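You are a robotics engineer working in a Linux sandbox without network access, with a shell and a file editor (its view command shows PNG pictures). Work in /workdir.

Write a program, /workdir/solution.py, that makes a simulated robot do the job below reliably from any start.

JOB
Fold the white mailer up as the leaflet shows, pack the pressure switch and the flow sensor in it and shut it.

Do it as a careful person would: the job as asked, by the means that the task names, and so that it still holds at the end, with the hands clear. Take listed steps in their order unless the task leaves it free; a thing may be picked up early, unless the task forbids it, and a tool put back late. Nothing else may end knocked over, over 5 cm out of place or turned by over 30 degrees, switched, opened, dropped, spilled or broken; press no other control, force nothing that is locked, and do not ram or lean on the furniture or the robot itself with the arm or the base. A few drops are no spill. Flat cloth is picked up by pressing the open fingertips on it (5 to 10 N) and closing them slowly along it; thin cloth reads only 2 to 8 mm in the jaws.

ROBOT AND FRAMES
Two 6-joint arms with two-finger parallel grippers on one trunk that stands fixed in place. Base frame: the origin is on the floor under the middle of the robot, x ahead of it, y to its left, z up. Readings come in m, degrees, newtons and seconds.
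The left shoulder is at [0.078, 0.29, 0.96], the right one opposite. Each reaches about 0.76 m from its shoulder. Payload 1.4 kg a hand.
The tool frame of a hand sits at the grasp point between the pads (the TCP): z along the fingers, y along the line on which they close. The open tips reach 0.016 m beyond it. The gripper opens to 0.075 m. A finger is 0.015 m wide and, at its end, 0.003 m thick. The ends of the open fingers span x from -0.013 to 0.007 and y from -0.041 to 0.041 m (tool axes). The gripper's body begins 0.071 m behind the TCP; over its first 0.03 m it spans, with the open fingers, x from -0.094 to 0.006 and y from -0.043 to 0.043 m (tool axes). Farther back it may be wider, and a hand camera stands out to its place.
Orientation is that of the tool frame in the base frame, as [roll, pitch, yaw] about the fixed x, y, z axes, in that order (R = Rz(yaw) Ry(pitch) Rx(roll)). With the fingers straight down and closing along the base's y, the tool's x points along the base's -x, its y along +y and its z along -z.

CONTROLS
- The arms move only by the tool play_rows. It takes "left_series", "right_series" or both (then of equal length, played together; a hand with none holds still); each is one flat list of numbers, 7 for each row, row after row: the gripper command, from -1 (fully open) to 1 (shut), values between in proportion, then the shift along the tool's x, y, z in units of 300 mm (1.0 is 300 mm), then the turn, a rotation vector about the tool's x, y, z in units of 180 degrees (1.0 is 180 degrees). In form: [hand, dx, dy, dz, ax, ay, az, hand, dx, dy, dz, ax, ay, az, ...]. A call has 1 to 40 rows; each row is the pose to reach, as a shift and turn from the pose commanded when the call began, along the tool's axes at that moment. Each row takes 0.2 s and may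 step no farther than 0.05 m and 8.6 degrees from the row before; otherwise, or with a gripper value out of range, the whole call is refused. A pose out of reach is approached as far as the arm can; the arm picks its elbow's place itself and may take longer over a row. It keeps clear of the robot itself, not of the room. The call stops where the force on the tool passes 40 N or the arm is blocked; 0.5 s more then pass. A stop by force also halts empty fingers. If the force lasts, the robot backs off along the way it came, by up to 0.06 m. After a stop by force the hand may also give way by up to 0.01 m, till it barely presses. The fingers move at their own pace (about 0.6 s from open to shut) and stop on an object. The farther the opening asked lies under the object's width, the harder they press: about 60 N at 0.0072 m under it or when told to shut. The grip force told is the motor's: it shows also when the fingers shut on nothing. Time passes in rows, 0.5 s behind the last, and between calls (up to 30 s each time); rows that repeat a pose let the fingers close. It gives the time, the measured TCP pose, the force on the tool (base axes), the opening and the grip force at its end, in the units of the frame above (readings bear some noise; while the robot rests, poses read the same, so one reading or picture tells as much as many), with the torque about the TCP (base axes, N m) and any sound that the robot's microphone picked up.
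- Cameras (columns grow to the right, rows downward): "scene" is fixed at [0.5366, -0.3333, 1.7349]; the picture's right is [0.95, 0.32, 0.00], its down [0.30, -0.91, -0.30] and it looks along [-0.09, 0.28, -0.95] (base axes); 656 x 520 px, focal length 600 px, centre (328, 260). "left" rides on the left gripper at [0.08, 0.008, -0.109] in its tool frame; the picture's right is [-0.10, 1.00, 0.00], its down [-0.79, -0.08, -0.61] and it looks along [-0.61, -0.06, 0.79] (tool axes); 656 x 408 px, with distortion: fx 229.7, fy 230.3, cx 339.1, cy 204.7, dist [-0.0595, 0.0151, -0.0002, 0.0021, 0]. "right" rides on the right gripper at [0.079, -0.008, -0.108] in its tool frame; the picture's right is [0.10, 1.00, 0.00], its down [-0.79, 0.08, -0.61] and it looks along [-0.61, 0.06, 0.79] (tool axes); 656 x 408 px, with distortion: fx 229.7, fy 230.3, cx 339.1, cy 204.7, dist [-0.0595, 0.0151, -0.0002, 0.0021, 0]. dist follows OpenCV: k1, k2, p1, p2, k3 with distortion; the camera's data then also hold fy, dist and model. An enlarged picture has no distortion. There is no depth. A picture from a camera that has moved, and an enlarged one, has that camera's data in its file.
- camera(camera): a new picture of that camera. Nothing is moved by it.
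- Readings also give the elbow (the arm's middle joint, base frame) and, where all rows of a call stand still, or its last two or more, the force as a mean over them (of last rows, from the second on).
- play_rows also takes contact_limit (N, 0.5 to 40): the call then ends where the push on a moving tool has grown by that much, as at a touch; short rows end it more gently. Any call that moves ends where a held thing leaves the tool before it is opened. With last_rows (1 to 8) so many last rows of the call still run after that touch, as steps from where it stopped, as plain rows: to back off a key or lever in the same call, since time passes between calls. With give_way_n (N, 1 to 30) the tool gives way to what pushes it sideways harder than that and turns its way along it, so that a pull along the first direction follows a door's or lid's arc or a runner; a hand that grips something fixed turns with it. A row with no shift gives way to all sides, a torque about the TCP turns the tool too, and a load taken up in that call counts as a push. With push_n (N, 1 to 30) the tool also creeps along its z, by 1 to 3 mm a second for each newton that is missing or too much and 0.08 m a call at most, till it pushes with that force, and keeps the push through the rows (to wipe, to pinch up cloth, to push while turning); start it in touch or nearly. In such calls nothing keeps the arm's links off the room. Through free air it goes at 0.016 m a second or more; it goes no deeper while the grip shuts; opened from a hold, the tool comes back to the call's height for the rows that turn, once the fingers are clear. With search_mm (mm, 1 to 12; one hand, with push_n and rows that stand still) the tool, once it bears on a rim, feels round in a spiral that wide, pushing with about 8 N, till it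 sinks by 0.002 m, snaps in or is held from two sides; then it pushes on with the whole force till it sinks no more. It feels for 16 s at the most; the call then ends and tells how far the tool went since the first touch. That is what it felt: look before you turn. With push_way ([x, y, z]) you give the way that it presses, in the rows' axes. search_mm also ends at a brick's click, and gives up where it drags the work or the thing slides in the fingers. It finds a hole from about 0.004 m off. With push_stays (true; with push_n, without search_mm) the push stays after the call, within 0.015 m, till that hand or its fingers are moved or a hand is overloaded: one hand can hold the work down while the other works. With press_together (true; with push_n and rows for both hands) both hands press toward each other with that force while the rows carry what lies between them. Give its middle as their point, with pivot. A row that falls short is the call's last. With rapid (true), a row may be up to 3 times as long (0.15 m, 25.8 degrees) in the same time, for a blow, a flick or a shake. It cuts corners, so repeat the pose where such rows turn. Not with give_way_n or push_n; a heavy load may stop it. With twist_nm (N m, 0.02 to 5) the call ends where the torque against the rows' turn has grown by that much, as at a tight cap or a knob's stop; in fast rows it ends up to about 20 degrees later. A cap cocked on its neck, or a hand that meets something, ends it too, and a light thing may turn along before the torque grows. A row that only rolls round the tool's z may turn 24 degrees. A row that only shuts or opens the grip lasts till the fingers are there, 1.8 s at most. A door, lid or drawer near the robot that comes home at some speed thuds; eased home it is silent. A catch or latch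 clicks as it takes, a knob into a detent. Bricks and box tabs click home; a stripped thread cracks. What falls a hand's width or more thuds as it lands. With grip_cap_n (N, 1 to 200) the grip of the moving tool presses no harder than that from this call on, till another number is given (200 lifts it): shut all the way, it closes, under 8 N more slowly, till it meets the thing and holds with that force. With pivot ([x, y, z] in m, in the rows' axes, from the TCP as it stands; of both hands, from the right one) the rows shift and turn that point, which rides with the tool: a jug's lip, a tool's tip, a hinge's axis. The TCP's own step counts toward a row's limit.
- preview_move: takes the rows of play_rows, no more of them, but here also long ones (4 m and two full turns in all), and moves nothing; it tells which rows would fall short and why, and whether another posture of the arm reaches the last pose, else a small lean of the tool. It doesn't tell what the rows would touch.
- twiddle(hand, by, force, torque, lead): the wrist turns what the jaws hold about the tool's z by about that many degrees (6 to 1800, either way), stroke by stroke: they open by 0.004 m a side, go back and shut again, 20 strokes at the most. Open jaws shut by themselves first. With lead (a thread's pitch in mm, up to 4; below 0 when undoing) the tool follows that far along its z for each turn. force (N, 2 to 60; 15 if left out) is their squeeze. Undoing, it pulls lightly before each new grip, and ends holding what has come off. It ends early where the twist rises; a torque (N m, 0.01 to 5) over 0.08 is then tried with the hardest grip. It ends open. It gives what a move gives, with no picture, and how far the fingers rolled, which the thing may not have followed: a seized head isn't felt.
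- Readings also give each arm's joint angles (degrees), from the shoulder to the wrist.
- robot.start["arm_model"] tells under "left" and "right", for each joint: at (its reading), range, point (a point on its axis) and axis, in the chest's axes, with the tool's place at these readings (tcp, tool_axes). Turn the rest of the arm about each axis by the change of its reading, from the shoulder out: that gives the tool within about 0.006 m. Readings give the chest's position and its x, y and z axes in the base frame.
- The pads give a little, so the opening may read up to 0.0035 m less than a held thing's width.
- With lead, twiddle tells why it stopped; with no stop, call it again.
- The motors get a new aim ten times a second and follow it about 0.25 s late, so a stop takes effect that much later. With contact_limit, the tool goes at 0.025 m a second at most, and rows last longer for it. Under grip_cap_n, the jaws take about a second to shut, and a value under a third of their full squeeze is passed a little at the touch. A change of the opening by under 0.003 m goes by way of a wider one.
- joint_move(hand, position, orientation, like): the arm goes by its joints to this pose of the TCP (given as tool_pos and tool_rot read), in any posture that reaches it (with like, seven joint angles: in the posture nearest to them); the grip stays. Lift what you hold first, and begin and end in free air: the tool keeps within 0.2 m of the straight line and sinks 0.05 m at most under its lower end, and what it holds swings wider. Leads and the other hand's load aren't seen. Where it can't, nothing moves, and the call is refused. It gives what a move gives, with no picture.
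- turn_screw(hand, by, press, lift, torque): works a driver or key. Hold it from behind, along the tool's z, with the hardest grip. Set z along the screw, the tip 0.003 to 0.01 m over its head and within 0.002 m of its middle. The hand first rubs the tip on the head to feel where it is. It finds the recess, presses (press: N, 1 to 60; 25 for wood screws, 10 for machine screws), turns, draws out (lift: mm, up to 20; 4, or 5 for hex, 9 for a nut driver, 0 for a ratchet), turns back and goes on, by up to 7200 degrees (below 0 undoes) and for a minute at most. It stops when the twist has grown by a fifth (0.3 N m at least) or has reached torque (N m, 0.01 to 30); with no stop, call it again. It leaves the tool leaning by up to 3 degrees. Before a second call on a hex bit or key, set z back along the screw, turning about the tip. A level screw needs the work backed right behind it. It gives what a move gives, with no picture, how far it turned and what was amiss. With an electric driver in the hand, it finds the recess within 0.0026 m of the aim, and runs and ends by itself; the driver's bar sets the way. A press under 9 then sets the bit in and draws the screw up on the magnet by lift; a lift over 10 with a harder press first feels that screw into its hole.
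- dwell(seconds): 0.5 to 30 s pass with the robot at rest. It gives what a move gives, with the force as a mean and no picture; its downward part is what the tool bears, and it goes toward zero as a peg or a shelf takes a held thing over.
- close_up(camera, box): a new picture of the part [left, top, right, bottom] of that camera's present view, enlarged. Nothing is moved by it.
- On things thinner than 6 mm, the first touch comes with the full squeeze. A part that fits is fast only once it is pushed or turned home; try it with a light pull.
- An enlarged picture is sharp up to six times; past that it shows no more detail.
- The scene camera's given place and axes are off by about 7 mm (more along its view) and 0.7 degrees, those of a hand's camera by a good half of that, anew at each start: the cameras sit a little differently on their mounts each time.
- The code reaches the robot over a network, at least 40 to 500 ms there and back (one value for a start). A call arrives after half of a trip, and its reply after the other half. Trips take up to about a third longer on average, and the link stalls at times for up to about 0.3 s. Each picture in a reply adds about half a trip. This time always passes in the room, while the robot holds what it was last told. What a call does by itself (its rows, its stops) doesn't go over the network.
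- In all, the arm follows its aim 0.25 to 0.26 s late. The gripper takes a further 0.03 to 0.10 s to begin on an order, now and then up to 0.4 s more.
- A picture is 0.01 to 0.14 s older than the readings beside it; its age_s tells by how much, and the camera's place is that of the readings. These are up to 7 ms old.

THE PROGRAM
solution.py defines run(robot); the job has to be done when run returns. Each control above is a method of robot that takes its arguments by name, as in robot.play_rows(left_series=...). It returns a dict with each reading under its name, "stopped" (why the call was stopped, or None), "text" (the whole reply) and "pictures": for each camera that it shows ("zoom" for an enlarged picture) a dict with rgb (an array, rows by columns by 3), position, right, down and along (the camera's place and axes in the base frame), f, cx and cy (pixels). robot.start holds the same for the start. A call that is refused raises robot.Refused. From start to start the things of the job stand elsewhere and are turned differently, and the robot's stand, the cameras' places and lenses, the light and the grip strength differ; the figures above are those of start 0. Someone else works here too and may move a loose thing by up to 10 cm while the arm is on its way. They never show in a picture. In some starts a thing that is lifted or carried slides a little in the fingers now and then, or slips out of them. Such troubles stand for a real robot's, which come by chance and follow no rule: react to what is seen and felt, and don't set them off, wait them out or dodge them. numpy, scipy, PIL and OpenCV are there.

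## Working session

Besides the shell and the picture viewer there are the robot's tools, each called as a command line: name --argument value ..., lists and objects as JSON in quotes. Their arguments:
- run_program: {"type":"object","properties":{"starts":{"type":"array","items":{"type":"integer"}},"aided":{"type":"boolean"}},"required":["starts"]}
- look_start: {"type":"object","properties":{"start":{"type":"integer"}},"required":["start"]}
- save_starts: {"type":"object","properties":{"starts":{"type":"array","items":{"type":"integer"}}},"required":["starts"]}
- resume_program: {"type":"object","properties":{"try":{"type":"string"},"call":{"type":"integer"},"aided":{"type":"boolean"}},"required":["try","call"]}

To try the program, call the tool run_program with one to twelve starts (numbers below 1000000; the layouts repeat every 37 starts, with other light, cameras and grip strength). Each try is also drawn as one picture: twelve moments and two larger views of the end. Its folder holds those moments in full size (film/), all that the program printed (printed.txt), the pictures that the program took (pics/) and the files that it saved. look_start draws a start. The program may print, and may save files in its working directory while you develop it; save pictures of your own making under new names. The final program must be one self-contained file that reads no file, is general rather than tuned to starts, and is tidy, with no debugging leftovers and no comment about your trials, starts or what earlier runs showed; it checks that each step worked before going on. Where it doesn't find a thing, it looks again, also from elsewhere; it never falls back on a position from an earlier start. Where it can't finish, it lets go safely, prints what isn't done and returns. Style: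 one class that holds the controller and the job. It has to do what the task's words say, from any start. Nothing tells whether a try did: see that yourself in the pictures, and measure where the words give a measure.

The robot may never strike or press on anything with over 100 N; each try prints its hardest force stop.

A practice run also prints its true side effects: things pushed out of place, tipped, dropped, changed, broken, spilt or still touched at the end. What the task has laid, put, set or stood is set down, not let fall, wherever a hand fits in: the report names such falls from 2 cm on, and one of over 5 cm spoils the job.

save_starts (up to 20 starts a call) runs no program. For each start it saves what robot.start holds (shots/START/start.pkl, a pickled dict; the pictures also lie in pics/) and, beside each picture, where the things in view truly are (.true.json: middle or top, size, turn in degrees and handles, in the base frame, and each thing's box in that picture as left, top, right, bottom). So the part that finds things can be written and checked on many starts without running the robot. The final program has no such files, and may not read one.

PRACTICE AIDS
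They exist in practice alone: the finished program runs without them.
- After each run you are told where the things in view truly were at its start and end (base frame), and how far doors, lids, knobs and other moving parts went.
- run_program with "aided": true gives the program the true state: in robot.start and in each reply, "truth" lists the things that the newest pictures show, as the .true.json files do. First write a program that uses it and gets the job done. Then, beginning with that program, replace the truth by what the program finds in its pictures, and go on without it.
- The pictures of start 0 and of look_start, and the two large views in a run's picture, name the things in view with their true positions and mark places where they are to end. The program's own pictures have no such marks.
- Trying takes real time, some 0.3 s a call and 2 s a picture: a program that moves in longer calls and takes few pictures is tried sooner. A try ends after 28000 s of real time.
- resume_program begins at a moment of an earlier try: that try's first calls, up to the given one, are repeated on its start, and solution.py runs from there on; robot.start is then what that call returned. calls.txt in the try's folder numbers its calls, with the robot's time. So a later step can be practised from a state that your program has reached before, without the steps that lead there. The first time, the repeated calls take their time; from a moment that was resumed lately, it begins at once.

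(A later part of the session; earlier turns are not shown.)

```bash
cd /workdir && ls && wc -l src/*.py && cat src/d_acts.py
```

```text
ana.py
build.py
cal1.py
cal2.py
cal3.py
cal4.py
cal5.py
chk.py
clr.py
dev
dry.py
exp
fmap.py
g1.py
geo0.py
lay.py
mk.py
mont.py
o.sh
ovl.py
pics
reach.py
rect.py
runs
shots
show.sh
solution.py
src
st1.py
start0
t1.py
t2.py
t3.py
t4.py
t5.py
v
x.py
  324 src/a_geo.py
  184 src/b_vis.py
  140 src/c_find.py
  336 src/d_acts.py
   50 src/e_plan.py
  372 src/f_class.py
  215 src/g_job.py
 1621 total


# ---------------------------------------------------------------- what the hands do, in the mailer's frame
# An act is a list of beats. A beat is one hand's move, or a tuple of moves that both hands make together,
# or a dict of the angles that creases have come to, or the share of its way that the mailer is taken by the moves that follow.

Move = namedtuple("Move", "side hand opening force moment", defaults=(0, 0 * Z, 0 * Z))


def moves_of(beat):
    return [beat] if isinstance(beat, Move) else list(beat)


def placed(frame, move):
    return Move(move.side, frame @ move.hand, move.opening, frame[:3, :3] @ move.force, frame[:3, :3] @ move.moment)


def led(move, motion=np.eye(4), press=0):
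    """A hold carried along with a motion, pressing down with so many newtons."""
    return Move(move.side, motion @ move.hand, move.opening, -press * Z)


def backed(move, distance, opening):
    return Move(move.side, move.hand @ pose(-distance * Z), opening)


def braced(hold, pusher, press):
    """A hold that sets itself against most of the other hand's level push."""
    force = -0.7 * pusher.force * (1, 1, 0)
    return hold._replace(force=force - press * Z, moment=np.cross((pusher.hand - hold.hand)[:3, 3], force))


def taking(hold, distance, opening):
    return [backed(hold, distance, opening), backed(hold, 0, opening), backed(hold, 0, 0)]


def leaving(hold, distance, opening):
    return taking(hold, distance, opening)[::-1]


def in_panel(name, shape, spot, along, camera_side, ahead=0):
    """A hand that lies in a panel's plane, so that its jaws close on the card."""
    return folded(name, shape) @ aim((*spot, CARD / 2 + ahead), (*along, 0), (*camera_side, 0))


def off_panel(name, shape, spot, behind):
    """A point behind a panel, on the side that ends up outside."""
    return carry(folded(name, shape), (*spot, CARD / 2 - behind))


def refold(name, shape, **angles):
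    """The motion of a panel when some creases change to these angles."""
    return folded(name, {**shape, **angles}) @ inv(folded(name, shape))


def viewpoint(side, target, heading, lean, distance, roll=0):
    """A shut hand whose camera looks at a point, past the fingers."""
    ray = leaning(heading, lean)
    eye = aim(target - distance * ray, ray, leaning(heading, lean - 90)) @ turn(Z, roll) @ turn(Y, 17)
    return Move(side, eye @ pose((-80, 0, 125)))


def outward(side, point):
    """The heading from a shoulder to a point."""
    return atan(point[1] + side * SHOULDER_Y, point[0] - SHOULDER_X)


SPOTS = np.array([(-115, 0), (115, 0), (0, -20), (0, 165), (-170, 0), (170, 0), (-55, 130), (55, 130)])


def sliding(start, goal, spots):
    """Two fingertips press on the flat blank and drag it from one place to another."""
    def fingers(share, height, press=0, drag=0):
        here, onward = frames_at(start + np.outer((share, share + 0.01), goal - start))
        moves = []
        for side, spot in zip(HANDS, spots):
            tip, next_tip = (carry(frame, (*spot, CARD + height)) for frame in (here, onward))
            heading, reach = outward(side, tip), norm(tip[:2] - (SHOULDER_X, -side * SHOULDER_Y))
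            hand = aim(tip, leaning(heading, np.interp(reach, (180, 300, 420, 620), (-14, 0, 6, 42))), leaning(heading, -90))
            moves.append(placed(inv(here), Move(side, hand, 0, drag * unit(next_tip - tip) - press * Z)))
        return [float(share), tuple(moves)]

    drag = [beat for share in (*np.linspace(0, 1, 9), 1) for beat in fingers(share, 0, 13, 7)]
    return fingers(0, 45) + fingers(0, 4) + fingers(0, 0) + fingers(0, 0, 13) + drag + fingers(1, 0, 13) + fingers(1, 1) + fingers(1, 80)


def prying(tilt, opening, press, height=CARD, shut=False):
    """The left hand stands with one finger on the floor; the other one is at the front wall's edge."""
    inner = pose((-35, -44 + 0.4 * (opening - 63), height)) @ turn(X, -tilt) @ aim(0 * Z, -Z, -X)
    return Move(LEFT, inner @ pose(-(opening / 2 + 2) * Y), 0 if shut else opening, -press * Z)


PRY_DOWN = [prying(-3, 72, 0, 50), prying(-3, 72, 0, 8), prying(-3, 72, 13), prying(-3, 63, 13), prying(-3, 63, 18)]
PRY_UP = [prying(-3, 63, 22, shut=True)] + [prying(tilt, 63, 22, shut=True) for tilt in (1, 5, 10, 15, 19)]
PRY_OFF = [prying(19, 75, 8), prying(19, 75, 0), prying(19, 75, 0, 60)]


def front_pusher(angle, radius=44, behind=5, force=0, lean=55):
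    tip = off_panel("front", {"front": angle}, (30, -51.5 - radius), behind)
    return Move(RIGHT, aim(tip, leaning(105, lean), -X), 0, force * np.array([0, sin(angle), cos(angle)]))


UNDER_FRONT = [front_pusher(30, 95), front_pusher(0, 75, -4), front_pusher(0, 44, -4), front_pusher(22, 42)]


def overfolding(angle):
    """Pushes the front wall from that angle as far over as it goes, so that it springs back nearly upright."""
    return ([front_pusher(a, force=3 * (a > 80)) for a in np.arange(163, angle - 10, -15)[::-1]]
            + [front_pusher(a) for a in (140, 120, 100, 80, 60)] + [front_pusher(60, 80, 15), {"front": 74}])


def pinning(spot, heading):
    """The left hand comes down and presses on the card."""
    def finger(height, press=0):
        return Move(LEFT, aim((*spot, CARD) - height * leaning(heading, 22), leaning(heading, 30), -X), 0, -press * Z)

    return [finger(70), finger(25), finger(4), finger(0), finger(0, 3), finger(0, 12)]


def floor_raised(angle):
    return turn(X, -angle, PANELS["back"].hinge)


def floor_lifter(angle):
    move = front_pusher(14, np.interp(angle, (15, 55), (42, 30)), 4)
    return move._replace(hand=pose(carry(floor_raised(angle), move.hand[:3, 3]), move.hand[:3, :3]))


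PIN_BACK, PIN_FLOOR = pinning((0, 92), -50), pinning((10, 20), 0)
RAISE_FLOOR = [beat for angle in (5, 15, 25, 40, 55, 70, 82, 92, 92, 75, 60, 45, 30, 18, 8)
               for beat in ({"back": angle, "tip": -angle}, floor_lifter(angle))] + [{"back": 38, "tip": 0, "front": 30}]
LAY_FLOOR = [led(PIN_FLOOR[-1], pose(carry(floor_raised(angle), (0, 20, 7)) - (0, 20, CARD))) for angle in (90, 65, 45, 30, 15, 0)] + PIN_FLOOR[-3:]
FIRST_FOLDS = ([{}] + PRY_DOWN + UNDER_FRONT[:2] + PRY_UP + UNDER_FRONT[2:] + PRY_OFF + PIN_BACK + RAISE_FLOOR + LAY_FLOOR
               + overfolding(30))


def front_hold(side, shape):
    return Move(side, in_panel("front", shape, (side * 45, -81.5), (0, 1), (-1, 0)))


def slant_front_hold(side, shape):
    return Move(side, in_panel("front", shape, (side * 42, -80), (-side * sin(28), cos(28)), (side, 0)))


def lid_hold(side, shape):
    return Move(side, in_panel("lid", shape, (side * 56, 160), (-side * cos(35), -sin(35)), (0, -1)))


def ear_hold(side, shape):
    return Move(side, in_panel(("back ear", side), shape, (side * 99, 84), (-side * cos(40), -sin(40)), (0, -1)))


def wall_hold(side, _):
    return Move(side, aim((side * 80, 6, 30), leaning(90, 40), -Y))


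def raising_back(angle):
    """Folds the back wall far over by its left ear, taking the mailer along to where the arm can do so."""
    def hold(back, press):
        return led(ear_hold(LEFT, {"back": back}), press=press)

    act = []
    for share in np.linspace(0, 1, 7)[1:]:
        back = angle + share * (100 - angle)
        act += [share, {"back": back}, hold(back, 2)]
    return act + [hold(back, 3) for back in (115, 130, 144, 144, 125, 105, 78)] + [{"back": 70}]


def carrying(hold):
    return [beat for share in np.linspace(0, 1, 7)[1:] for beat in (share, {}, led(hold))]


def steadying(side, back):
    """The hand on the lid stands the back wall at an angle and presses down along it."""
    return lid_hold(side, {"back": back})._replace(force=-8 * np.array([0, cos(back), sin(back)]) - 0.05 * (back - 70) * Y)


def folding_ears(side, shape):
    """A finger pushes first the back ear and then the front ear far round."""
    def finger(end, angle, radius=None, behind=6, up=0):
        name = ("back ear" if end > 0 else "front ear", side)
        if end > 0:
            tilt, swing, height, usual = np.interp(angle, (0, 60), (24, 10)), -angle / 10, 24, 27 + angle / 10
        else:
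            tilt, swing, height, usual = np.interp(angle, (0, 140), (25, -10)), 0, 18, 35 + max(0, angle - 60) / 14
        tip = off_panel(name, {**shape, name: angle}, (side * (80 + (radius or usual)), end * (51.5 + height)), behind) + up * Z
        return Move(side, pose(tip) @ turn(X, tilt) @ turn(Z, side * swing) @ aim(0 * Z, leaning(90 + 90 * side, 48), side * X))

    def swing_in(end):
        return [finger(end, a) for a in (0, 20, 40, 60, 80, 100, 120, 135, 150, 150)] + [finger(end, a, 40, 9) for a in (120, 90, 60)]

    above = finger(-1, 60, 60, 8, 45)
    return ([finger(1, 0, 75, 20, 30), finger(1, 0, 65, 20), finger(1, 0, 30, 20)] + swing_in(1)
            + [finger(-1, 35, 70, 0, 15), finger(-1, 0, 66, 16, 5), finger(-1, 0, 35, 14)] + swing_in(-1)
            + [above, {("back ear", side): 68, ("front ear", side): 68}])


def ear_jaws(side, u, v, height, opening=0):
    """Jaws that reach over the front wall and straddle both ears of a side, the outer finger at u."""
    return Move(side, aim((side * (u - opening / 2), v, height), leaning(90, np.interp(height, (12, 28), (43, 56))), -Y), opening)


def pinching_ears(side):
    """The other hand stands the back wall upright for the pinch, and then bends the lid out of the side panels' way."""
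    jaws = [ear_jaws(side, *numbers) for numbers in ((106, -20, 100, 40), (106, 0, 62, 40), (106, 8, 34, 40), (80, 8, 30, 30),
                                                     (79, 6, 24, 10), (80, 4, 12, 8), (79, 4, 12), (79, 4, 12))]
    return (jaws[:4] + [steadying(-side, 96)] + jaws[4:] + [led(jaws[-1], press=3)]
            + [lid_hold(-side, {"back": 92, "lid": lid}) for lid in (0, -12, -24, -24, -10)]
            + [{"back": 92, "lid": -9, ("front ear", side): 92, ("back ear", side): 92, ("back ear", -side): 88}])


def wall_jaws(side, u, height, lean, opening=0, force=(0, 0)):
    """The inner finger's tip at a place in the side wall's section; the hand leans outward."""
    middle = (side * (u + opening / 2 * cos(lean)), -3, height - opening / 2 * sin(lean))
    return Move(side, pose(middle) @ turn(Y, side * lean) @ aim(0 * Z, leaning(90, 30), -Y), opening, np.array([side * force[0], 0, force[1]]))


def under_side(side, hold):
    """The holding hand rolls the mailer so that the other one gets under the side panel."""
    rolled = led(hold, turn(Y, -9 * side, (-83 * side, 0, 0)))
    return [wall_jaws(side, 215, 60, 55), led(hold), (rolled, wall_jaws(side, 215, 30, 55)), wall_jaws(side, 212, 12, 55),
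            wall_jaws(side, 178, 12, 55), wall_jaws(side, 178, 30, 55), led(hold), hold]


def raising_side(side, angles=(25, 35, 45, 55, 65, 75, 82, 88)):
    radii = np.interp(angles, (20, 60), (97, 90))
    return [wall_jaws(side, 83.3 + r * cos(a), 1.5 + r * sin(a), 55, 0, (-sin(a), cos(a))) for a, r in zip(angles, radii)]


def creasing_side(side, hold):
    """Raises a side panel and lets it spring back halfway, where it keeps the ears in."""
    return (under_side(side, hold) + raising_side(side) + raising_side(side, (100, 112, 112, 90, 70, 50))
            + [wall_jaws(side, 190, 100, 55), {("outer", side): 52, ("top", side): 5, ("inner", side): 5}])


def standing_side(side):
    """Stands a side panel upright that has been creased before."""
    return [wall_jaws(side, 200, 90, 55), wall_jaws(side, 180, 48, 55)] + raising_side(side)[1:]


def rolling(side):
    """One finger rolls the inner wall over the ears while the other one stays outside the outer wall."""
    act = []
    for angle in range(15, 151, 15):
        u, height = 80 - 33 * sin(angle) + 4.85 * cos(angle), 56.6 + 33 * cos(angle) + 4.85 * sin(angle)
        lean = np.interp(angle, (0, 45, 90, 135, 170), (55, 50, 30, 10, 0))
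        opening = max(0, (np.interp(angle, (0, 30, 120, 170), (85, 89, 88, 85.5)) - u) / cos(lean))
        act.append(wall_jaws(side, u, height, lean, opening, (-2.5 * max(cos(angle), 0), -2.5 * sin(angle))))
    return act


def clamping(side):
    """The jaws close on the double wall, which holds the ears in it as they stand."""
    return [wall_jaws(side, 66, 31, -2, 20), wall_jaws(side, 71, 31, -2, 10), wall_jaws(side, 80, 30, 0), wall_jaws(side, 80, 30, 0, 0, (0, -8))]


def squaring_front(side, angle):
    """The jaws turn the front wall upright from that angle."""
    return [led(slant_front_hold(side, {"front": a}), press=8) for a in (*np.linspace(angle, 96, 6), 96)] + [{"front": 92, ("front ear", side): 88}]


def locking(side):
    """The jaws squeeze the double wall and rock it till its tab clicks into the floor."""
    return [wall_jaws(side, 80, 30, lean, 0, (0, -2)) for lean in (3, 3, 7, 7, 0, -4, -4, -8, -8, -10, 0)]


def off_side(side):
    return [wall_jaws(side, 65, 30, 0, 30)] * 2 + [led(wall_jaws(side, 65, 90, 0, 30), pose(-30 * Y))]


def pressing_top(side):
    def finger(height, press=0):
        return Move(side, aim((side * 78, -15, height), leaning(90 + 17 * side, 8), side * X), 0, -press * Z)

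    return [finger(90), finger(62), finger(58, 18), finger(58, 18), finger(60), finger(90)]


def wing_jaws(side, shape, u, ahead, opening=0, v=None):
    """The pushing finger's tip at u, so far ahead of the lid; the other finger is behind it."""
    spot = (side * u, v or 143 + (u - 52) * 0.3)
    return Move(side, in_panel("lid", shape, spot, (-side * cos(32), -sin(32)), (0, -1), ahead - opening / 2), opening)


def folding_wing(side, shape):
    """A finger sweeps the wing round, and the jaws end up pressing it flat on the lid."""
    sweep_round = [wing_jaws(side, shape, 72 + 30 * cos(a) + 2 * sin(a), 30 * sin(a) - 4 * cos(a) + 6 * (0 < a < 95),
                             min(0.9 * a, 30 * sin(a) + 32), np.interp(a, (90, 160), (157, 145)))
                   ._replace(force=2 * np.array([-side * sin(a), -cos(a), 0]) * (0 < a < 130)) for a in range(0, 161, 20)]
    return ([wing_jaws(side, shape, 150, -20), wing_jaws(side, shape, 101, -15)] + sweep_round
            + [wing_jaws(side, shape, 50, 7, 24)] + [wing_jaws(side, shape, 52, 1.5)] * 3)


def off_wing(side, shape):
    return [wing_jaws(side, shape, *numbers) for numbers in ((52, 1.5), (55, 9, 18), (62, 14, 26), (80, 14, 26, 160), (125, 10, 26, 185))]


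def astride(front_finger, lean, opening, force):
    """The right hand with one finger ahead of the other, the front one at a point."""
    hand = pose(front_finger) @ turn(X, lean) @ aim(opening / 2 * Y, leaning(180, 20), X)
    return Move(RIGHT, hand, opening, np.array(force, float))


def tuck_jaws(shape, lean, gap, force=(0, 0, 0), behind=0):
    """One finger on the outside of the tuck, the other one that gap behind the lid."""
    front = off_panel("tuck", shape, (5, 242), CARD / 2 + behind)
    normal = folded("lid", shape)[:3, 2]
    span = (off_panel("lid", shape, (0, 150), CARD / 2) - front) @ normal / (turn(X, lean)[:3, 1] @ normal)
    return astride(front, lean, min(72, max(0, span) + gap), force)


def folding_tuck(hold, shape):
    def jaws(a):
        force = np.interp(a, (0, 25, 75, 120), (1, 7, 7, 2)) * np.array([0, -cos(0.85 * a + 42), -sin(0.85 * a + 42)])
        return tuck_jaws({**shape, "tuck": a}, 20, np.interp(a, (0, 80), (20, 0)), force)

    start = tuck_jaws({**shape, "tuck": 0}, 20, 20, behind=8)
    return [backed(start, 40, start.opening), start] + [(jaws(a), braced(hold, jaws(a), 3)) for a in range(0, 106, 15)]


def lowering_lid(hold, shape):
    """Both hands swing the lid down till the tuck's edge is inside the front wall."""
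    jaws = {lid: tuck_jaws({**shape, "lid": lid, "tuck": 113}, 20 + 0.6 * (lid - 43), 3, (0, 3, -2)) for lid in (43, 50, 57, 63, 68)}
    return [(move, braced(led(hold, refold("lid", shape, lid=lid)), move, 2)) for lid, move in jaws.items()]


def shutting(hold, shape):
    """The right hand's back finger takes the lid over from the left hand and presses it home."""
    def finger(lid, press, lean=5, opening=55):
        tip = off_panel("lid", {**shape, "lid": lid}, (5, 174.6), CARD / 2)
        return astride(tip - opening * turn(X, lean)[:3, 1], lean, opening, -press * Z)

    def drawn(distance, rise):
        return led(backed(hold, distance, 18), pose(-rise * folded("lid", shape)[:3, 2]))

    return [(finger(69, 4, 30, 44), led(hold)), finger(69, 4, 15, 50), finger(69, 4), drawn(0, 5), drawn(10, 6), drawn(50, 10), drawn(70, 20),
            finger(78, 5), finger(85, 6), finger(90, 8), finger(92, 14), finger(92, 14), finger(88, 0), finger(50, 0)]
```

```bash
cd /workdir && cat src/g_job.py
```

```text
    # ------------------------------------------------------------ getting the mailer in hand and in place

    def approach(self, act, **doubts):
        """Travels to an act's first move and looks from there, till the mailer is found where it was thought to be."""
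        for _ in range(3):
            self.travel(placed(self.frame, act[0]))
            if self.look(act[0].side, **doubts) < 14:
                return
            require(self.fits_here(act) > -0.4, "the mailer has been moved")
        raise Snag("the mailer does not stay in its place")

    def slide(self, goal):
        """Slides the flat blank by one stroke toward a goal."""
        detours = self.place + self.chance.random((400, 1)) * (goal - self.place) + self.chance.normal(size=(400, 3)) * (45, 45, 15)
        corners, lack = route(self.place, goal, lambda places: self.mailer_room(frames_at(places), self.shape), 25, np.array([6, 6, 2]), detours)
        way = next((corner for corner in corners[1:] if norm((corner - self.place) * (1, 1, 3)) > 20), goal) - self.place
        way /= max(1, abs(way[2]) / 55, norm(way[:2]) / 220)
        spots = [spot for spot in SPOTS if spot[1] < 50 or self.shape.get("back", 0) < 12]
        pairs = [pair for pair in itertools.permutations(spots, 2) if 150 < norm(pair[0] - pair[1]) < 260]
        for end in self.place + np.outer((1, 0.5, 0.25), way):
            act = min((sliding(self.place, end, pair) for pair in pairs), key=lambda act: self.leeway(act, end[None])[2][0])
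            if self.leeway(act, end[None])[1][0] > 0.3:
                break
        else:
            raise Snag("there is no room to slide the blank")
        self.gather(act[1])
        if self.look(*HANDS) < 14:
            self.perform(act, end)
            self.look(*HANDS, doubt=14)

    def slide_for(self, act):
        """Slides the flat blank till there is room for an act."""
        for attempt in range(9):
            goal, leeway = self.station(act)
            if self.fits_here(act) > min(leeway - 0.2, 0.9) - 0.1 * attempt:
                return
            self.slide(goal)
        raise Snag("the blank could not be slid to where there is room")

    def take(self, side, hold):
        """Pinches the card, and then lets the other hand go."""
        self.approach(taking(hold(side, self.shape), 75, 38))
        self.holders.add(side)
        self.perform(taking(hold(side, self.shape), 75, 38))
        require(0.8 < self.opening(side) < 11, "the jaws missed the card")
        self.leave(-side)

    def leave(self, side):
        if side in self.holders:
            self.holders.remove(side)
            self.perform(leaving(self.hold(side), 75, 32))

    def bring(self, act):
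        """The holding hand takes the mailer to where there is room for an act."""
        (side,) = self.holders
        hold = self.hold(side)
        if self.fits_here([{}, hold] + act) < 1.2:
            goal, leeway = self.station(carrying(hold) + act)
            require(leeway > -0.4, "there is no room to work")
            self.park(-side)
            self.perform(carrying(hold), goal)

    def get_hold(self, side, hold):
        """Gets the mailer into a hand; if it is out of that hand's reach, the other one brings it."""
        def act(side, hold):
            return taking(hold(side, self.shape), 75, 38)

        if side in self.holders and apart(self.hold(side).hand, hold(side, self.shape).hand)[0] < 25:
            return
        if not self.holders and self.fits_here(act(side, hold)) < 0.3:
            self.take(*max(self.holds(), key=lambda option: self.fits_here(act(*option))))
        if -side in self.holders:
            self.bring(act(side, hold))
        elif self.fits_here(act(side, hold)) < 0.3:
            self.bring(act(side, hold))
        self.leave(side)
        self.take(side, hold)

    def holds(self):
        """The holds that the mailer offers as it is."""
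        offered = {lid_hold: self.shape.get("back", 0) > 30, front_hold: self.shape.get("front", 0) > 60}
        return [(side, hold) for side in HANDS for hold in offered if offered[hold]]

    # ------------------------------------------------------------ the job

    def crease_walls(self):
        """Pries the front wall up, gets a finger under it, and creases the back wall by raising the floor."""
        self.slide_for(FIRST_FOLDS)
        self.gather((PRY_DOWN[0], UNDER_FRONT[0]))
        self.approach(FIRST_FOLDS[1:])
        self.perform(PRY_DOWN + UNDER_FRONT[:2])
        self.perform(PRY_UP, grip=14)
        self.perform(UNDER_FRONT[2:], grip=14)
        self.perform(PRY_OFF)
        self.begin(PIN_BACK)
        self.perform(RAISE_FLOOR)
        self.perform(PIN_BACK[:0:-1] + LAY_FLOOR)
        self.look(RIGHT, unsure=["front", "back"])
        require(self.shape["back"] > 22, "the walls did not come up")

    def fold_front(self):
        self.perform(overfolding(self.shape["front"]) + PIN_FLOOR[::-1])
        self.look(*HANDS, unsure=["front"])
        require(self.shape["front"] > 58, "the front wall does not stand")

    def fold_back(self):
        self.get_hold(LEFT, ear_hold)
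        self.park(RIGHT)
        act = raising_back(self.shape["back"])
        self.perform(act, self.station(act + leaving(act[-2], 75, 32) + taking(lid_hold(LEFT, act[-1]), 75, 38))[0])
        self.leave(LEFT)
        self.look(LEFT, doubt=12, unsure=["back"])
        require(self.shape["back"] > 55, "the back wall does not stand")

    def steady(self, side, act, back):
        """Holds the mailer by its lid where there is room for the other hand's act."""
        self.get_hold(side, lid_hold)
        self.bring([steadying(side, back)] + act)
        self.perform([steadying(side, self.shape["back"]), steadying(side, back), {"back": back, "lid": 0}])
        self.approach(act)

    def fold_ears(self, side):
        ears = [("back ear", side), ("front ear", side)]
        self.steady(-side, folding_ears(side, {**self.shape, "back": 80}), 80)
        act = folding_ears(side, self.shape)
        for part in (act[:13], act[13:29], act[29:]):
            self.perform(part)
        self.look(side, unsure=ears)
        require(all(self.shape[ear] > 45 for ear in ears), "an ear does not stay in")

    def crease_side(self, side):
        self.steady(-side, creasing_side(side, steadying(-side, 80)), 80)
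        act = creasing_side(side, self.hold(-side))
        for part in (act[:8], act[8:19], act[19:]):
            self.perform(part)
        self.look(side, unsure=[("outer", side)])
        require(self.shape["outer", side] > 30, "the side wall did not come up")

    def square_up(self, side):
        """Gets both ears of a side into that hand's jaws, with the front and back walls upright."""
        def turning():
            return taking(slant_front_hold(-side, self.shape), 75, 38) + squaring_front(-side, self.shape["front"])

        self.steady(-side, pinching_ears(side) + turning(), 84)
        self.perform(pinching_ears(side))
        require(0.8 < self.opening(side) < 5, "the jaws missed the ears")
        self.holders.add(side)
        self.perform([self.hold(side)] * 2, grip=4)
        self.leave(-side)
        self.approach(turning(), unsure=["front"])
        self.perform(turning())
        self.perform([self.hold(side)] * 3)
        self.perform(leaving(slant_front_hold(-side, self.shape), 75, 32))
        self.look(-side, unsure=["front", "back"])
        require(min(self.shape["front"], self.shape["back"]) > 84, "the walls do not stay upright")

    def lock_side(self, side):
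        self.bring(standing_side(side) + rolling(side) + clamping(side) + locking(side))
        self.perform([led(self.hold(-side), press=8)])
        self.approach(standing_side(side))
        clicks = self.clicks
        for act in (standing_side(side), rolling(side)[:5], rolling(side)[5:]):
            self.perform(act)
        self.perform(clamping(side), grip=10)
        for k in range(0, 11, 4):
            if self.clicks == clicks:
                self.perform(locking(side)[k:k + 4])
        self.perform(off_side(side) + [{("outer", side): 90, ("top", side): 90, ("inner", side): 90}])
        self.look(side, unsure=[("outer", side)])
        require(self.shape["outer", side] > 80, "the side wall did not lock")

    def first_side(self):
        self.square_up(LEFT)
        self.lock_side(RIGHT)

    def second_side(self):
        self.take(RIGHT, wall_hold)
        self.lock_side(LEFT)

    def steps(self):
        return [("find the mailer", self.survey),
                ("make room", lambda: self.slide_for(FIRST_FOLDS)),
                ("crease the walls", self.crease_walls),
                ("fold the front wall up", self.fold_front),
                ("fold the back wall up", self.fold_back),
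                ("fold the right ears in", lambda: self.fold_ears(RIGHT)),
                ("raise the right wall", lambda: self.crease_side(RIGHT)),
                ("fold the left ears in", lambda: self.fold_ears(LEFT)),
                ("raise the left wall", lambda: self.crease_side(LEFT)),
                ("roll and lock the right wall", self.first_side),
                ("roll and lock the left wall", self.second_side),
                ]

    def let_go(self):
        pass

    def do_job(self):
        steps = self.steps()
        for number, (words, step) in enumerate(steps):
            for _ in range(4):
                try:
                    step()
                    break
                except Snag as snag:
                    print(f"Trying to {words}: {snag}.")
                    self.let_go()
            else:
                print("Not done: " + "; ".join(words for words, _ in steps[number:]) + ".")
                return
        print("The mailer is folded, packed and shut.")


def run(robot):
    MailerPacker(robot).do_job()
```

```bash
cd /workdir && cat src/f_class.py
```

```text
# ---------------------------------------------------------------- the controller and the job

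Shot = namedtuple("Shot", "camera joints mount view flat pixel")


class Snag(Exception):
    """A step did not go as it should."""


def require(condition, trouble):
    if not condition:
        raise Snag(trouble)


def true_camera(camera, joints, mount, faults):
    if camera == SCENE:
        return mount @ nudge(faults)
    return true_hand(camera, joints, faults) @ mount @ nudge(faults[6:12])


class MailerPacker:
    """Drives both arms and does the job."""

    def __init__(self, robot):
        self.robot, self.reading = robot, robot.start
        self.faults = {camera: np.zeros(len(spread)) for camera, spread in FAULT_SPREAD.items()}
        self.orders, self.moves, self.holders = {}, {}, set()
        for side in HANDS:
            self.rest_as_read(side, JAWS)
        self.shape, self.things, self.bench = {"x": 380, "y": 0, "yaw": 0}, {}, None
        self.clicks = 0
        self.chance = np.random.default_rng(0)

    # ------------------------------------------------------------ moving

    @property
    def place(self):
        return np.array([self.shape[key] for key in PLACE[:3]], float)

    @property
    def frame(self):
        return lying(*self.place)

    def read_hand(self, side):
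        rotation = Rotation.from_euler("xyz", self.reading[HANDS[side] + "_tool_rot"], degrees=True).as_matrix()
        return pose(1e3 * np.array(self.reading[HANDS[side] + "_tool_pos"]) - BENCH * Z, rotation) @ pose(TIP * Z)

    def hand(self, side):
        return true_hand(side, solve(side, self.read_hand(side)), self.faults[side])

    def opening(self, side):
        return 1e3 * self.reading[HANDS[side] + "_opening"]

    def balls(self, side):
        return hull(side, solve(side, self.hand(side)), self.opening(side))

    def hold(self, side):
        """A hand's last move, in the mailer's frame."""
        return placed(inv(self.frame), self.moves[side])

    def rest_as_read(self, side, opening):
        self.orders[side], self.moves[side] = self.read_hand(side), Move(side, self.hand(side), opening)

    def play(self, rows, grip):
        """Plays rows of {side: (pose as the motors read it, opening)}."""
        for _ in range(len(rows) // 40 + 4):
            batch, series = rows[:40], {}
            for side in rows[0]:
                steps = inv(self.orders[side] @ pose(-TIP * Z)) @ np.array([row[side][0] for row in batch]) @ pose(-TIP * Z)
                jaws = np.clip([1 - 2 * row[side][1] / JAWS for row in batch], -1, 1)
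                numbers = np.column_stack([jaws, steps[:, :3, 3] / 300, Rotation.from_matrix(steps[:, :3, :3]).as_rotvec() / np.pi])
                series[HANDS[side] + "_series"] = numbers.ravel().tolist()
            try:
                self.reading = self.robot.play_rows(**series, grip_cap_n=grip)
            except self.robot.Refused as refusal:
                raise Snag(f"a move was refused ({refusal})") from refusal
            self.clicks += "click" in str(self.reading.get("heard"))
            stopped = self.reading["stopped"]
            if stopped:
                done = max(int((re.findall(r"row (\d+)", stopped) or [1])[0]) - 1, 0)
                self.orders = {side: self.read_hand(side) for side in HANDS}
                require("left the tool" in stopped, stopped)
                rows = self.in_short_rows(rows[min(done, len(rows) - 1):])
                continue
            self.orders.update({side: order for side, (order, _) in batch[-1].items()})
            short = np.array(re.findall(r"short by ([\d.]+) m and ([\d.]+) deg", self.reading["text"]), float).reshape(-1, 2)
            require((short < (0.012, 8)).all(), "an arm could not follow")
            rows = rows[40:]
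            if not rows:
                return
        raise Snag("a move was stopped again and again")

    def in_short_rows(self, rows):
        short, last = [], dict(self.orders)
        for row in rows:
            ends = {side: (last[side] @ pose(-TIP * Z), order @ pose(-TIP * Z)) for side, (order, _) in row.items()}
            count = int(max(max(np.divide(apart(*pair), (47, 8.4))) for pair in ends.values())) + 1
            parts = {side: between(*pair, np.arange(1, count + 1) / count) @ pose(TIP * Z) for side, pair in ends.items()}
            short += [{side: (parts[side][k], row[side][1]) for side in row} for k in range(count)]
            last.update({side: order for side, (order, _) in row.items()})
        return short

    def go(self, beats, pace=14, grip=200):
        """Makes moves given in the world frame, by at most pace mm a row."""
        moves, rows = dict(self.moves), []
        sides = {move.side for beat in beats for move in moves_of(beat)}
        for beat in beats:
            before, moves = moves, {**moves, **{move.side: move for move in moves_of(beat)}}
            pairs = [(before[side], moves[side]) for side in sides]
            count = int(max(max(*np.divide(apart(a.hand, b.hand), (pace, 8.2)), norm(a.force - b.force) / 4.1) for a, b in pairs)) + 1
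            shares, orders = np.arange(1, count + 1) / count, {}
            for a, b in pairs:
                joints = true_joints(a.side, between(a.hand, b.hand, shares), self.faults[a.side])
                require((joints > JOINT_RANGE[:, 0] - (3, 3, -12, 3, 3, 3)).all() and (joints < JOINT_RANGE[:, 1] + 3).all(), "a place is out of reach")
                pushes = np.outer(1 - shares, np.r_[a.force, a.moment]) + np.outer(shares, np.r_[b.force, b.moment])
                orders[a.side] = chain(a.side, joints + strain(a.side, joints, pushes))[0]
            rows += [{side: (orders[side][k], moves[side].opening) for side in sides} for k in range(count)]
        try:
            self.play(self.in_short_rows(rows), grip)
        except Snag:
            self.moves = {side: Move(side, self.hand(side), self.opening(side) * (self.opening(side) > 10)) for side in HANDS}
            raise
        self.moves = moves

    def perform(self, act, goal=None, **manner):
        """Does an act on the mailer, which may take it to another place, and notes what becomes of it."""
        start, shape, beats = self.place, dict(self.shape), []
        for beat in act:
            if isinstance(beat, dict):
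                shape.update(beat)
            elif isinstance(beat, float):
                shape.update(zip(PLACE, start + beat * (goal - start)))
            else:
                beats.append([placed(lying(*(shape[key] for key in PLACE[:3])), move) for move in moves_of(beat)])
        self.go(beats, **manner)
        self.shape = shape

    def travel(self, move):
        """Takes a hand through free air to a move given in the world frame, round all that is in the way."""
        side, faults = move.side, self.faults[move.side]
        start, goal = (true_joints(side, m.hand, faults) for m in (self.moves[side], move))
        card, other = cKDTree(card_points(self.shape)), self.balls(-side)

        def room(joints):
            balls = hull(side, solve(side, true_hand(side, joints, faults)), move.opening)
            near = np.minimum(card.query(balls, distance_upper_bound=70)[0], balls[..., 2]) - BALL_RADII
            return np.min([near.min(1), self.things_room(balls, BALL_RADII), arms_room(balls, other), 22 + 4 * joint_room(joints).min(1)], 0)

        spread = self.chance.normal(size=(300, 6)) * self.chance.uniform(0.2, 1.5, (300, 1)) * (18, 14, 18, 22, 22, 10)
        detours = start + self.chance.random((300, 1)) * (goal - start) + spread - (0, 8, 0, 0, 0, 0)
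        corners, lack = route(start, goal, room, 22, np.array([1.5, 1.5, 2, 3, 4, 8]), detours)
        require(lack < 16, f"the {HANDS[side]} arm has no free way")
        hands = true_hand(side, np.vstack([line(a, b, 0.25) for a, b in zip(corners, corners[1:])]), faults)
        effort = np.cumsum(np.max(np.divide(apart(hands[:-1], hands[1:]), [[38], [7.3]]), 0))
        rows = np.searchsorted(effort, np.linspace(0, effort[-1], int(effort[-1]) + 2)[1:-1])
        self.go([Move(side, hand, move.opening) for hand in hands[rows]] + [move], pace=45)

    def begin(self, act, **manner):
        """Travels to an act's first move and does the rest of it."""
        self.travel(placed(self.frame, act[0]))
        if act[1:]:
            self.perform(act[1:], **manner)

    def gather(self, moves):
        """Takes both free hands to their moves, given in the mailer's frame."""
        def room(move):
            return arms_room(hull(move.side, solve(move.side, move.hand), move.opening), self.balls(-move.side))

        first, second = sorted((placed(self.frame, move) for move in moves), key=room, reverse=True)
        if room(first) < 20:
            self.park(second.side)
        self.travel(first)
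        self.travel(second)

    def park(self, side):
        self.travel(Move(side, true_hand(side, PARKED, self.faults[side])))

    # ------------------------------------------------------------ finding room

    def bench_room(self, points):
        """How far points lie inside the part of the bench that things were seen to lie on."""
        return -(points[..., :2] @ self.bench[:, :2].T + self.bench[:, 2]).max(-1)

    def things_room(self, points, radii=0):
        return np.min([(block_room(block, points) - radii).min(-1) for block in [TRUNK, *self.things.values()]], 0)

    def mailer_room(self, frames, shape):
        points = on_panels(panel_frames({**shape, "x": 0, "y": 0, "yaw": 0}), RIM_PANEL, RIM)
        points = points[np.unique(np.round(points / 20), axis=0, return_index=True)[1]]
        return np.minimum(self.things_room(carry(frames, points)), self.bench_room(carry(frames, PANELS["floor"].outline)).min(-1) + 25)

    def leeway(self, act, goals):
        """For each goal of the mailer: an act's least leeway in joint ranges and clearances (1 is enough), and how cramped it is in all."""
        least, cramp, alive = np.full(len(goals), 9.0), np.zeros(len(goals)), np.arange(len(goals))

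        def note(leeway):
            least[alive] = np.minimum(least[alive], leeway)
            cramp[alive] += np.exp(-2 * np.maximum(leeway, -30))

        def scenes():
            frames, done = frames_at(goals), {}
            for beat in act:
                if isinstance(beat, float):
                    frames, done = frames_at(self.place + beat * (goals - self.place)), {}
                elif isinstance(beat, dict):
                    yield frames, beat
                elif any(m.side not in done or max(np.divide(apart(m.hand, done[m.side].hand), (15, 6))) > 1 for m in moves_of(beat)):
                    done.update({move.side: move for move in moves_of(beat)})
                    yield frames, moves_of(beat)

        for frames, beat in scenes():
            for move in [] if isinstance(beat, dict) else beat:
                note(joint_room(solve(move.side, frames[alive] @ move.hand) - self.faults[move.side][:6]).min(1) / 6)
                alive = alive[least[alive] >= min(-1.5, least[alive].max() - 1)]
        shape, arms = self.shape, {}
        for frames, beat in scenes():
            if isinstance(beat, dict):
                shape = {**shape, **beat}
                note(self.mailer_room(frames[alive], shape) / 12)
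                alive = alive[least[alive] >= min(-1.5, least[alive].max() - 1)]
        alive = alive[np.argsort(cramp[alive])[:2000]]
        alive = alive[::len(alive) // 700 + 1]
        for frames, beat in scenes():
            for move in [] if isinstance(beat, dict) else beat:
                arms[move.side] = hull(move.side, solve(move.side, frames[alive] @ move.hand), move.opening)
                note((self.things_room(arms[move.side], BALL_RADII) - 4) / 10)
            if len(arms) == 2 and not isinstance(beat, dict):
                note((arms_room(arms[LEFT], arms[RIGHT]) - 4) / 10)
        return goals[alive], least[alive], cramp[alive]

    def fits_here(self, act):
        return self.leeway(act, self.place[None])[1][0]

    def station(self, act):
        """The best place for the mailer in an act, and the act's leeway there."""
        goals, least, cramp = self.leeway(act, STATIONS)
        best = np.argmin(cramp + norm((goals - self.place) * (1, 1, 2), axis=1) / 1500)
        return goals[best], least[best]

    # ------------------------------------------------------------ looking

    def shot(self, camera, around=None):
        """A picture from a camera; given points, the scene camera's is enlarged around them."""
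        if around is None:
            picture = self.robot.camera(camera=CAMERAS[camera])["pictures"][CAMERAS[camera]]
        else:
            whole = self.robot.start["pictures"]["scene"]
            at = pixels(make_view(whole, camera_pose(whole) @ nudge(self.faults[SCENE]), None), around)
            size = np.array(whole["rgb"].shape[1::-1])
            half = size / 2 * np.clip(1.1 * (np.ptp(at, axis=0) / size).max() + 0.05, 0.2, 0.9)
            middle = np.clip((at.min(0) + at.max(0)) / 2, half, size - half)
            picture = self.robot.close_up(camera="scene", box=np.r_[middle - half, middle + half].astype(int).tolist())["pictures"]["zoom"]
        joints, mount = None, camera_pose(picture)
        if camera != SCENE:
            joints, mount = solve(camera, self.read_hand(camera)), inv(self.read_hand(camera)) @ mount
        eye = true_camera(camera, joints, mount, self.faults[camera])
        balls = np.vstack([np.column_stack([self.balls(side), BALL_RADII]) for side in HANDS])
        return Shot(camera, joints, mount, make_view(picture, eye, balls[norm(balls[:, :3] - eye[:3, 3], axis=1) > 50]), None, None)

    def look(self, *sides, doubt=5, unsure=()):
        """Looks where the mailer is and how its creases stand, with these hands' cameras and the scene's.

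        The creases named in unsure are sought over their whole range.
        """
        views = [self.shot(side).view for side in sides] + [self.shot(SCENE, card_points(self.shape)).view]
        return self.make_out(views, doubt, unsure)

    def make_out(self, views, doubt, unsure):
        def spread(shape, doubt):
            return {"x": doubt, "y": doubt, "yaw": doubt / 2, "z": 1, **play_of(shape)}

        def gauged(sight):
            shape = dict(sight.shape)
            for name in unsure:
                shape[name] = max(range(0, 135, 5), key=lambda angle: (matches(sight.views, {**shape, name: angle}, 3)[0] - 0.5).sum())
            return fit(sight.views, shape, spread(shape, 3))

        sight = gauged(fit(views, self.shape, spread(self.shape, doubt)))
        for view in views[:-1] + [None] if sight.agreement < 0.68 else []:
            found = find_mailer(view or self.shot(SCENE).view, self.shape, play_of(self.shape), 150).shape
            sight = max(sight, gauged(fit(views, found, spread(found, 4))), key=lambda s: s.count * s.agreement)
        require(sight.agreement > 0.55, "the mailer could not be made out")
        before = self.place
        self.shape = {**sight.shape, "z": 0, "yaw": before[2] + wrap(sight.shape["yaw"] - before[2])}
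        return norm((self.place - before) * (1, 1, 1.5))

    def calibration_views(self, side):
        """Views of the blank from postures as unlike each other as may be."""
        moves = []
        for heading, lean, distance, roll, x, y in self.chance.uniform((-45, 0, 270, -65, -25, 15), (45, 60, 360, 65, 25, 65), (600, 6)):
            target = carry(self.frame, (x, y, 0))
            moves.append(viewpoint(side, target, outward(side, target) + heading, lean, distance, roll))
        joints = solve(side, np.array([move.hand for move in moves]))
        balls = hull(side, joints)
        room = np.minimum(self.things_room(balls, BALL_RADII), arms_room(balls, self.balls(-side)))
        good = np.flatnonzero((joint_room(joints).min(1) > 4) & (room > 45))
        require(len(good) > 8, "there is no room to look at the blank")
        chosen = [good[norm(joints[good] - joints[good].mean(0), axis=1).argmin()]]
        while len(chosen) < 8:
            chosen.append(good[norm((joints[good, None] - joints[chosen]) * (1, 1, 1, 1, 1, 0.6), axis=2).min(1).argmax()])
        return [moves[k] for k in chosen[:1] + sorted(chosen[1:], key=lambda k: joints[k, 5])]

    def calibrate(self, shots):
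        """Finds the faults of arms and cameras, and the blank's place, that make all shots of the flat blank agree."""
        spread = np.concatenate(list(FAULT_SPREAD.values()))

        def unpack(numbers):
            return dict(zip(FAULT_SPREAD, np.split(numbers[3:] * spread, (15, 30))))

        def misses(numbers):
            faults, blank = unpack(numbers), lying(*numbers[:3])
            eyes = [true_camera(s.camera, s.joints, s.mount, faults[s.camera]) for s in shots]
            return [pixels(s.view._replace(pose=eye), carry(blank, s.flat)) - s.pixel for s, eye in zip(shots, eyes)]

        first = np.r_[self.place, np.concatenate(list(self.faults.values())) / spread]
        best = least_squares(lambda numbers: np.r_[0.7 * np.vstack(misses(numbers)).ravel(), numbers[3:]], first, loss="soft_l1", f_scale=2).x
        self.faults, self.shape = unpack(best), dict(zip(PLACE, best[:3]))
        return np.array([miss.std() + norm(miss.mean(0)) for miss in misses(best)])

    def blank_in(self, shot, reach):
        """A shot with the blank's edges marked in it, as a list of one; or an empty list."""
        lean = 0.7 if shot.camera == SCENE else 3.5
        sight = find_mailer(shot.view, self.shape, {"z": 12, "tip": lean, "roll": lean}, reach)
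        sight = fit([shot.view], sight.shape, {"x": 4, "y": 4, "yaw": 2, "z": 6, "tip": lean / 2, "roll": lean / 2})
        edges = visible_edges(shot.view, sight.shape)
        seen = np.flatnonzero(matches([shot.view], sight.shape)[0] > 0.5)[::12]
        return [shot._replace(flat=edges.flat[seen], pixel=edges.pixel[seen])] if sight.agreement > 0.7 and sight.count > 120 else []

    def survey(self):
        """Finds the blank and what stands around it, and measures the arms and cameras against the blank."""
        for side in HANDS:
            self.park(side)
        shots = self.blank_in(self.shot(SCENE), 360)
        for side in [] if shots else HANDS:
            self.travel(viewpoint(side, np.array([400., 0, 0]), 40 * side, 30, 480))
            shots += self.blank_in(self.shot(side), 360)
            self.park(side)
        require(shots, "the mailer was not found")
        self.shape = fit_blank(shots[0])
        self.find_surroundings()
        shots = self.blank_in(self.shot(SCENE, card_points(self.shape)), 60) or shots
        for side in HANDS:
            for move in self.calibration_views(side):
                self.travel(move)
                shots += self.blank_in(self.shot(side), 100)
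                misses = self.calibrate(shots)
            self.park(side)
            require(sum(shot.camera == side for shot in shots) >= 5, f"the {HANDS[side]} camera did not make the blank out")
        require(self.look() < 4 and np.median(misses) < 2, "the pictures of the blank do not agree")
        self.find_surroundings()

    def find_surroundings(self):
        self.things.pop(TRAY, None)
        found = {}
        for camera in (SCENE, RIGHT, LEFT):
            if camera != SCENE:
                self.travel(viewpoint(camera, np.array([560., 60, 0]), 30 * camera, 45, 560))
            view = self.shot(camera).view
            found = {LEAFLET: found.get(LEAFLET) or find_leaflet(view, self.place[:2]),
                     TRAY: found.get(TRAY) or find_block(view, TRAY, self.place, 700, 0)}
            self.things.update({name: block for name, block in found.items() if block})
            if camera != SCENE:
                self.park(camera)
            if all(found.values()):
                break
        require(all(found.values()), "the tray or the leaflet was not found")
        tray, leaflet = (carry(found[name].frame, CORNERS * found[name].size) for name in (TRAY, LEAFLET))
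        self.bench = ConvexHull(np.vstack([card_points(self.shape), tray, leaflet])[:, :2]).equations
        view = self.shot(SCENE, tray).view
        self.things.update({item: block for item in ITEMS for block in [find_block(view, item, tray.mean(0), 150)] if block})
```

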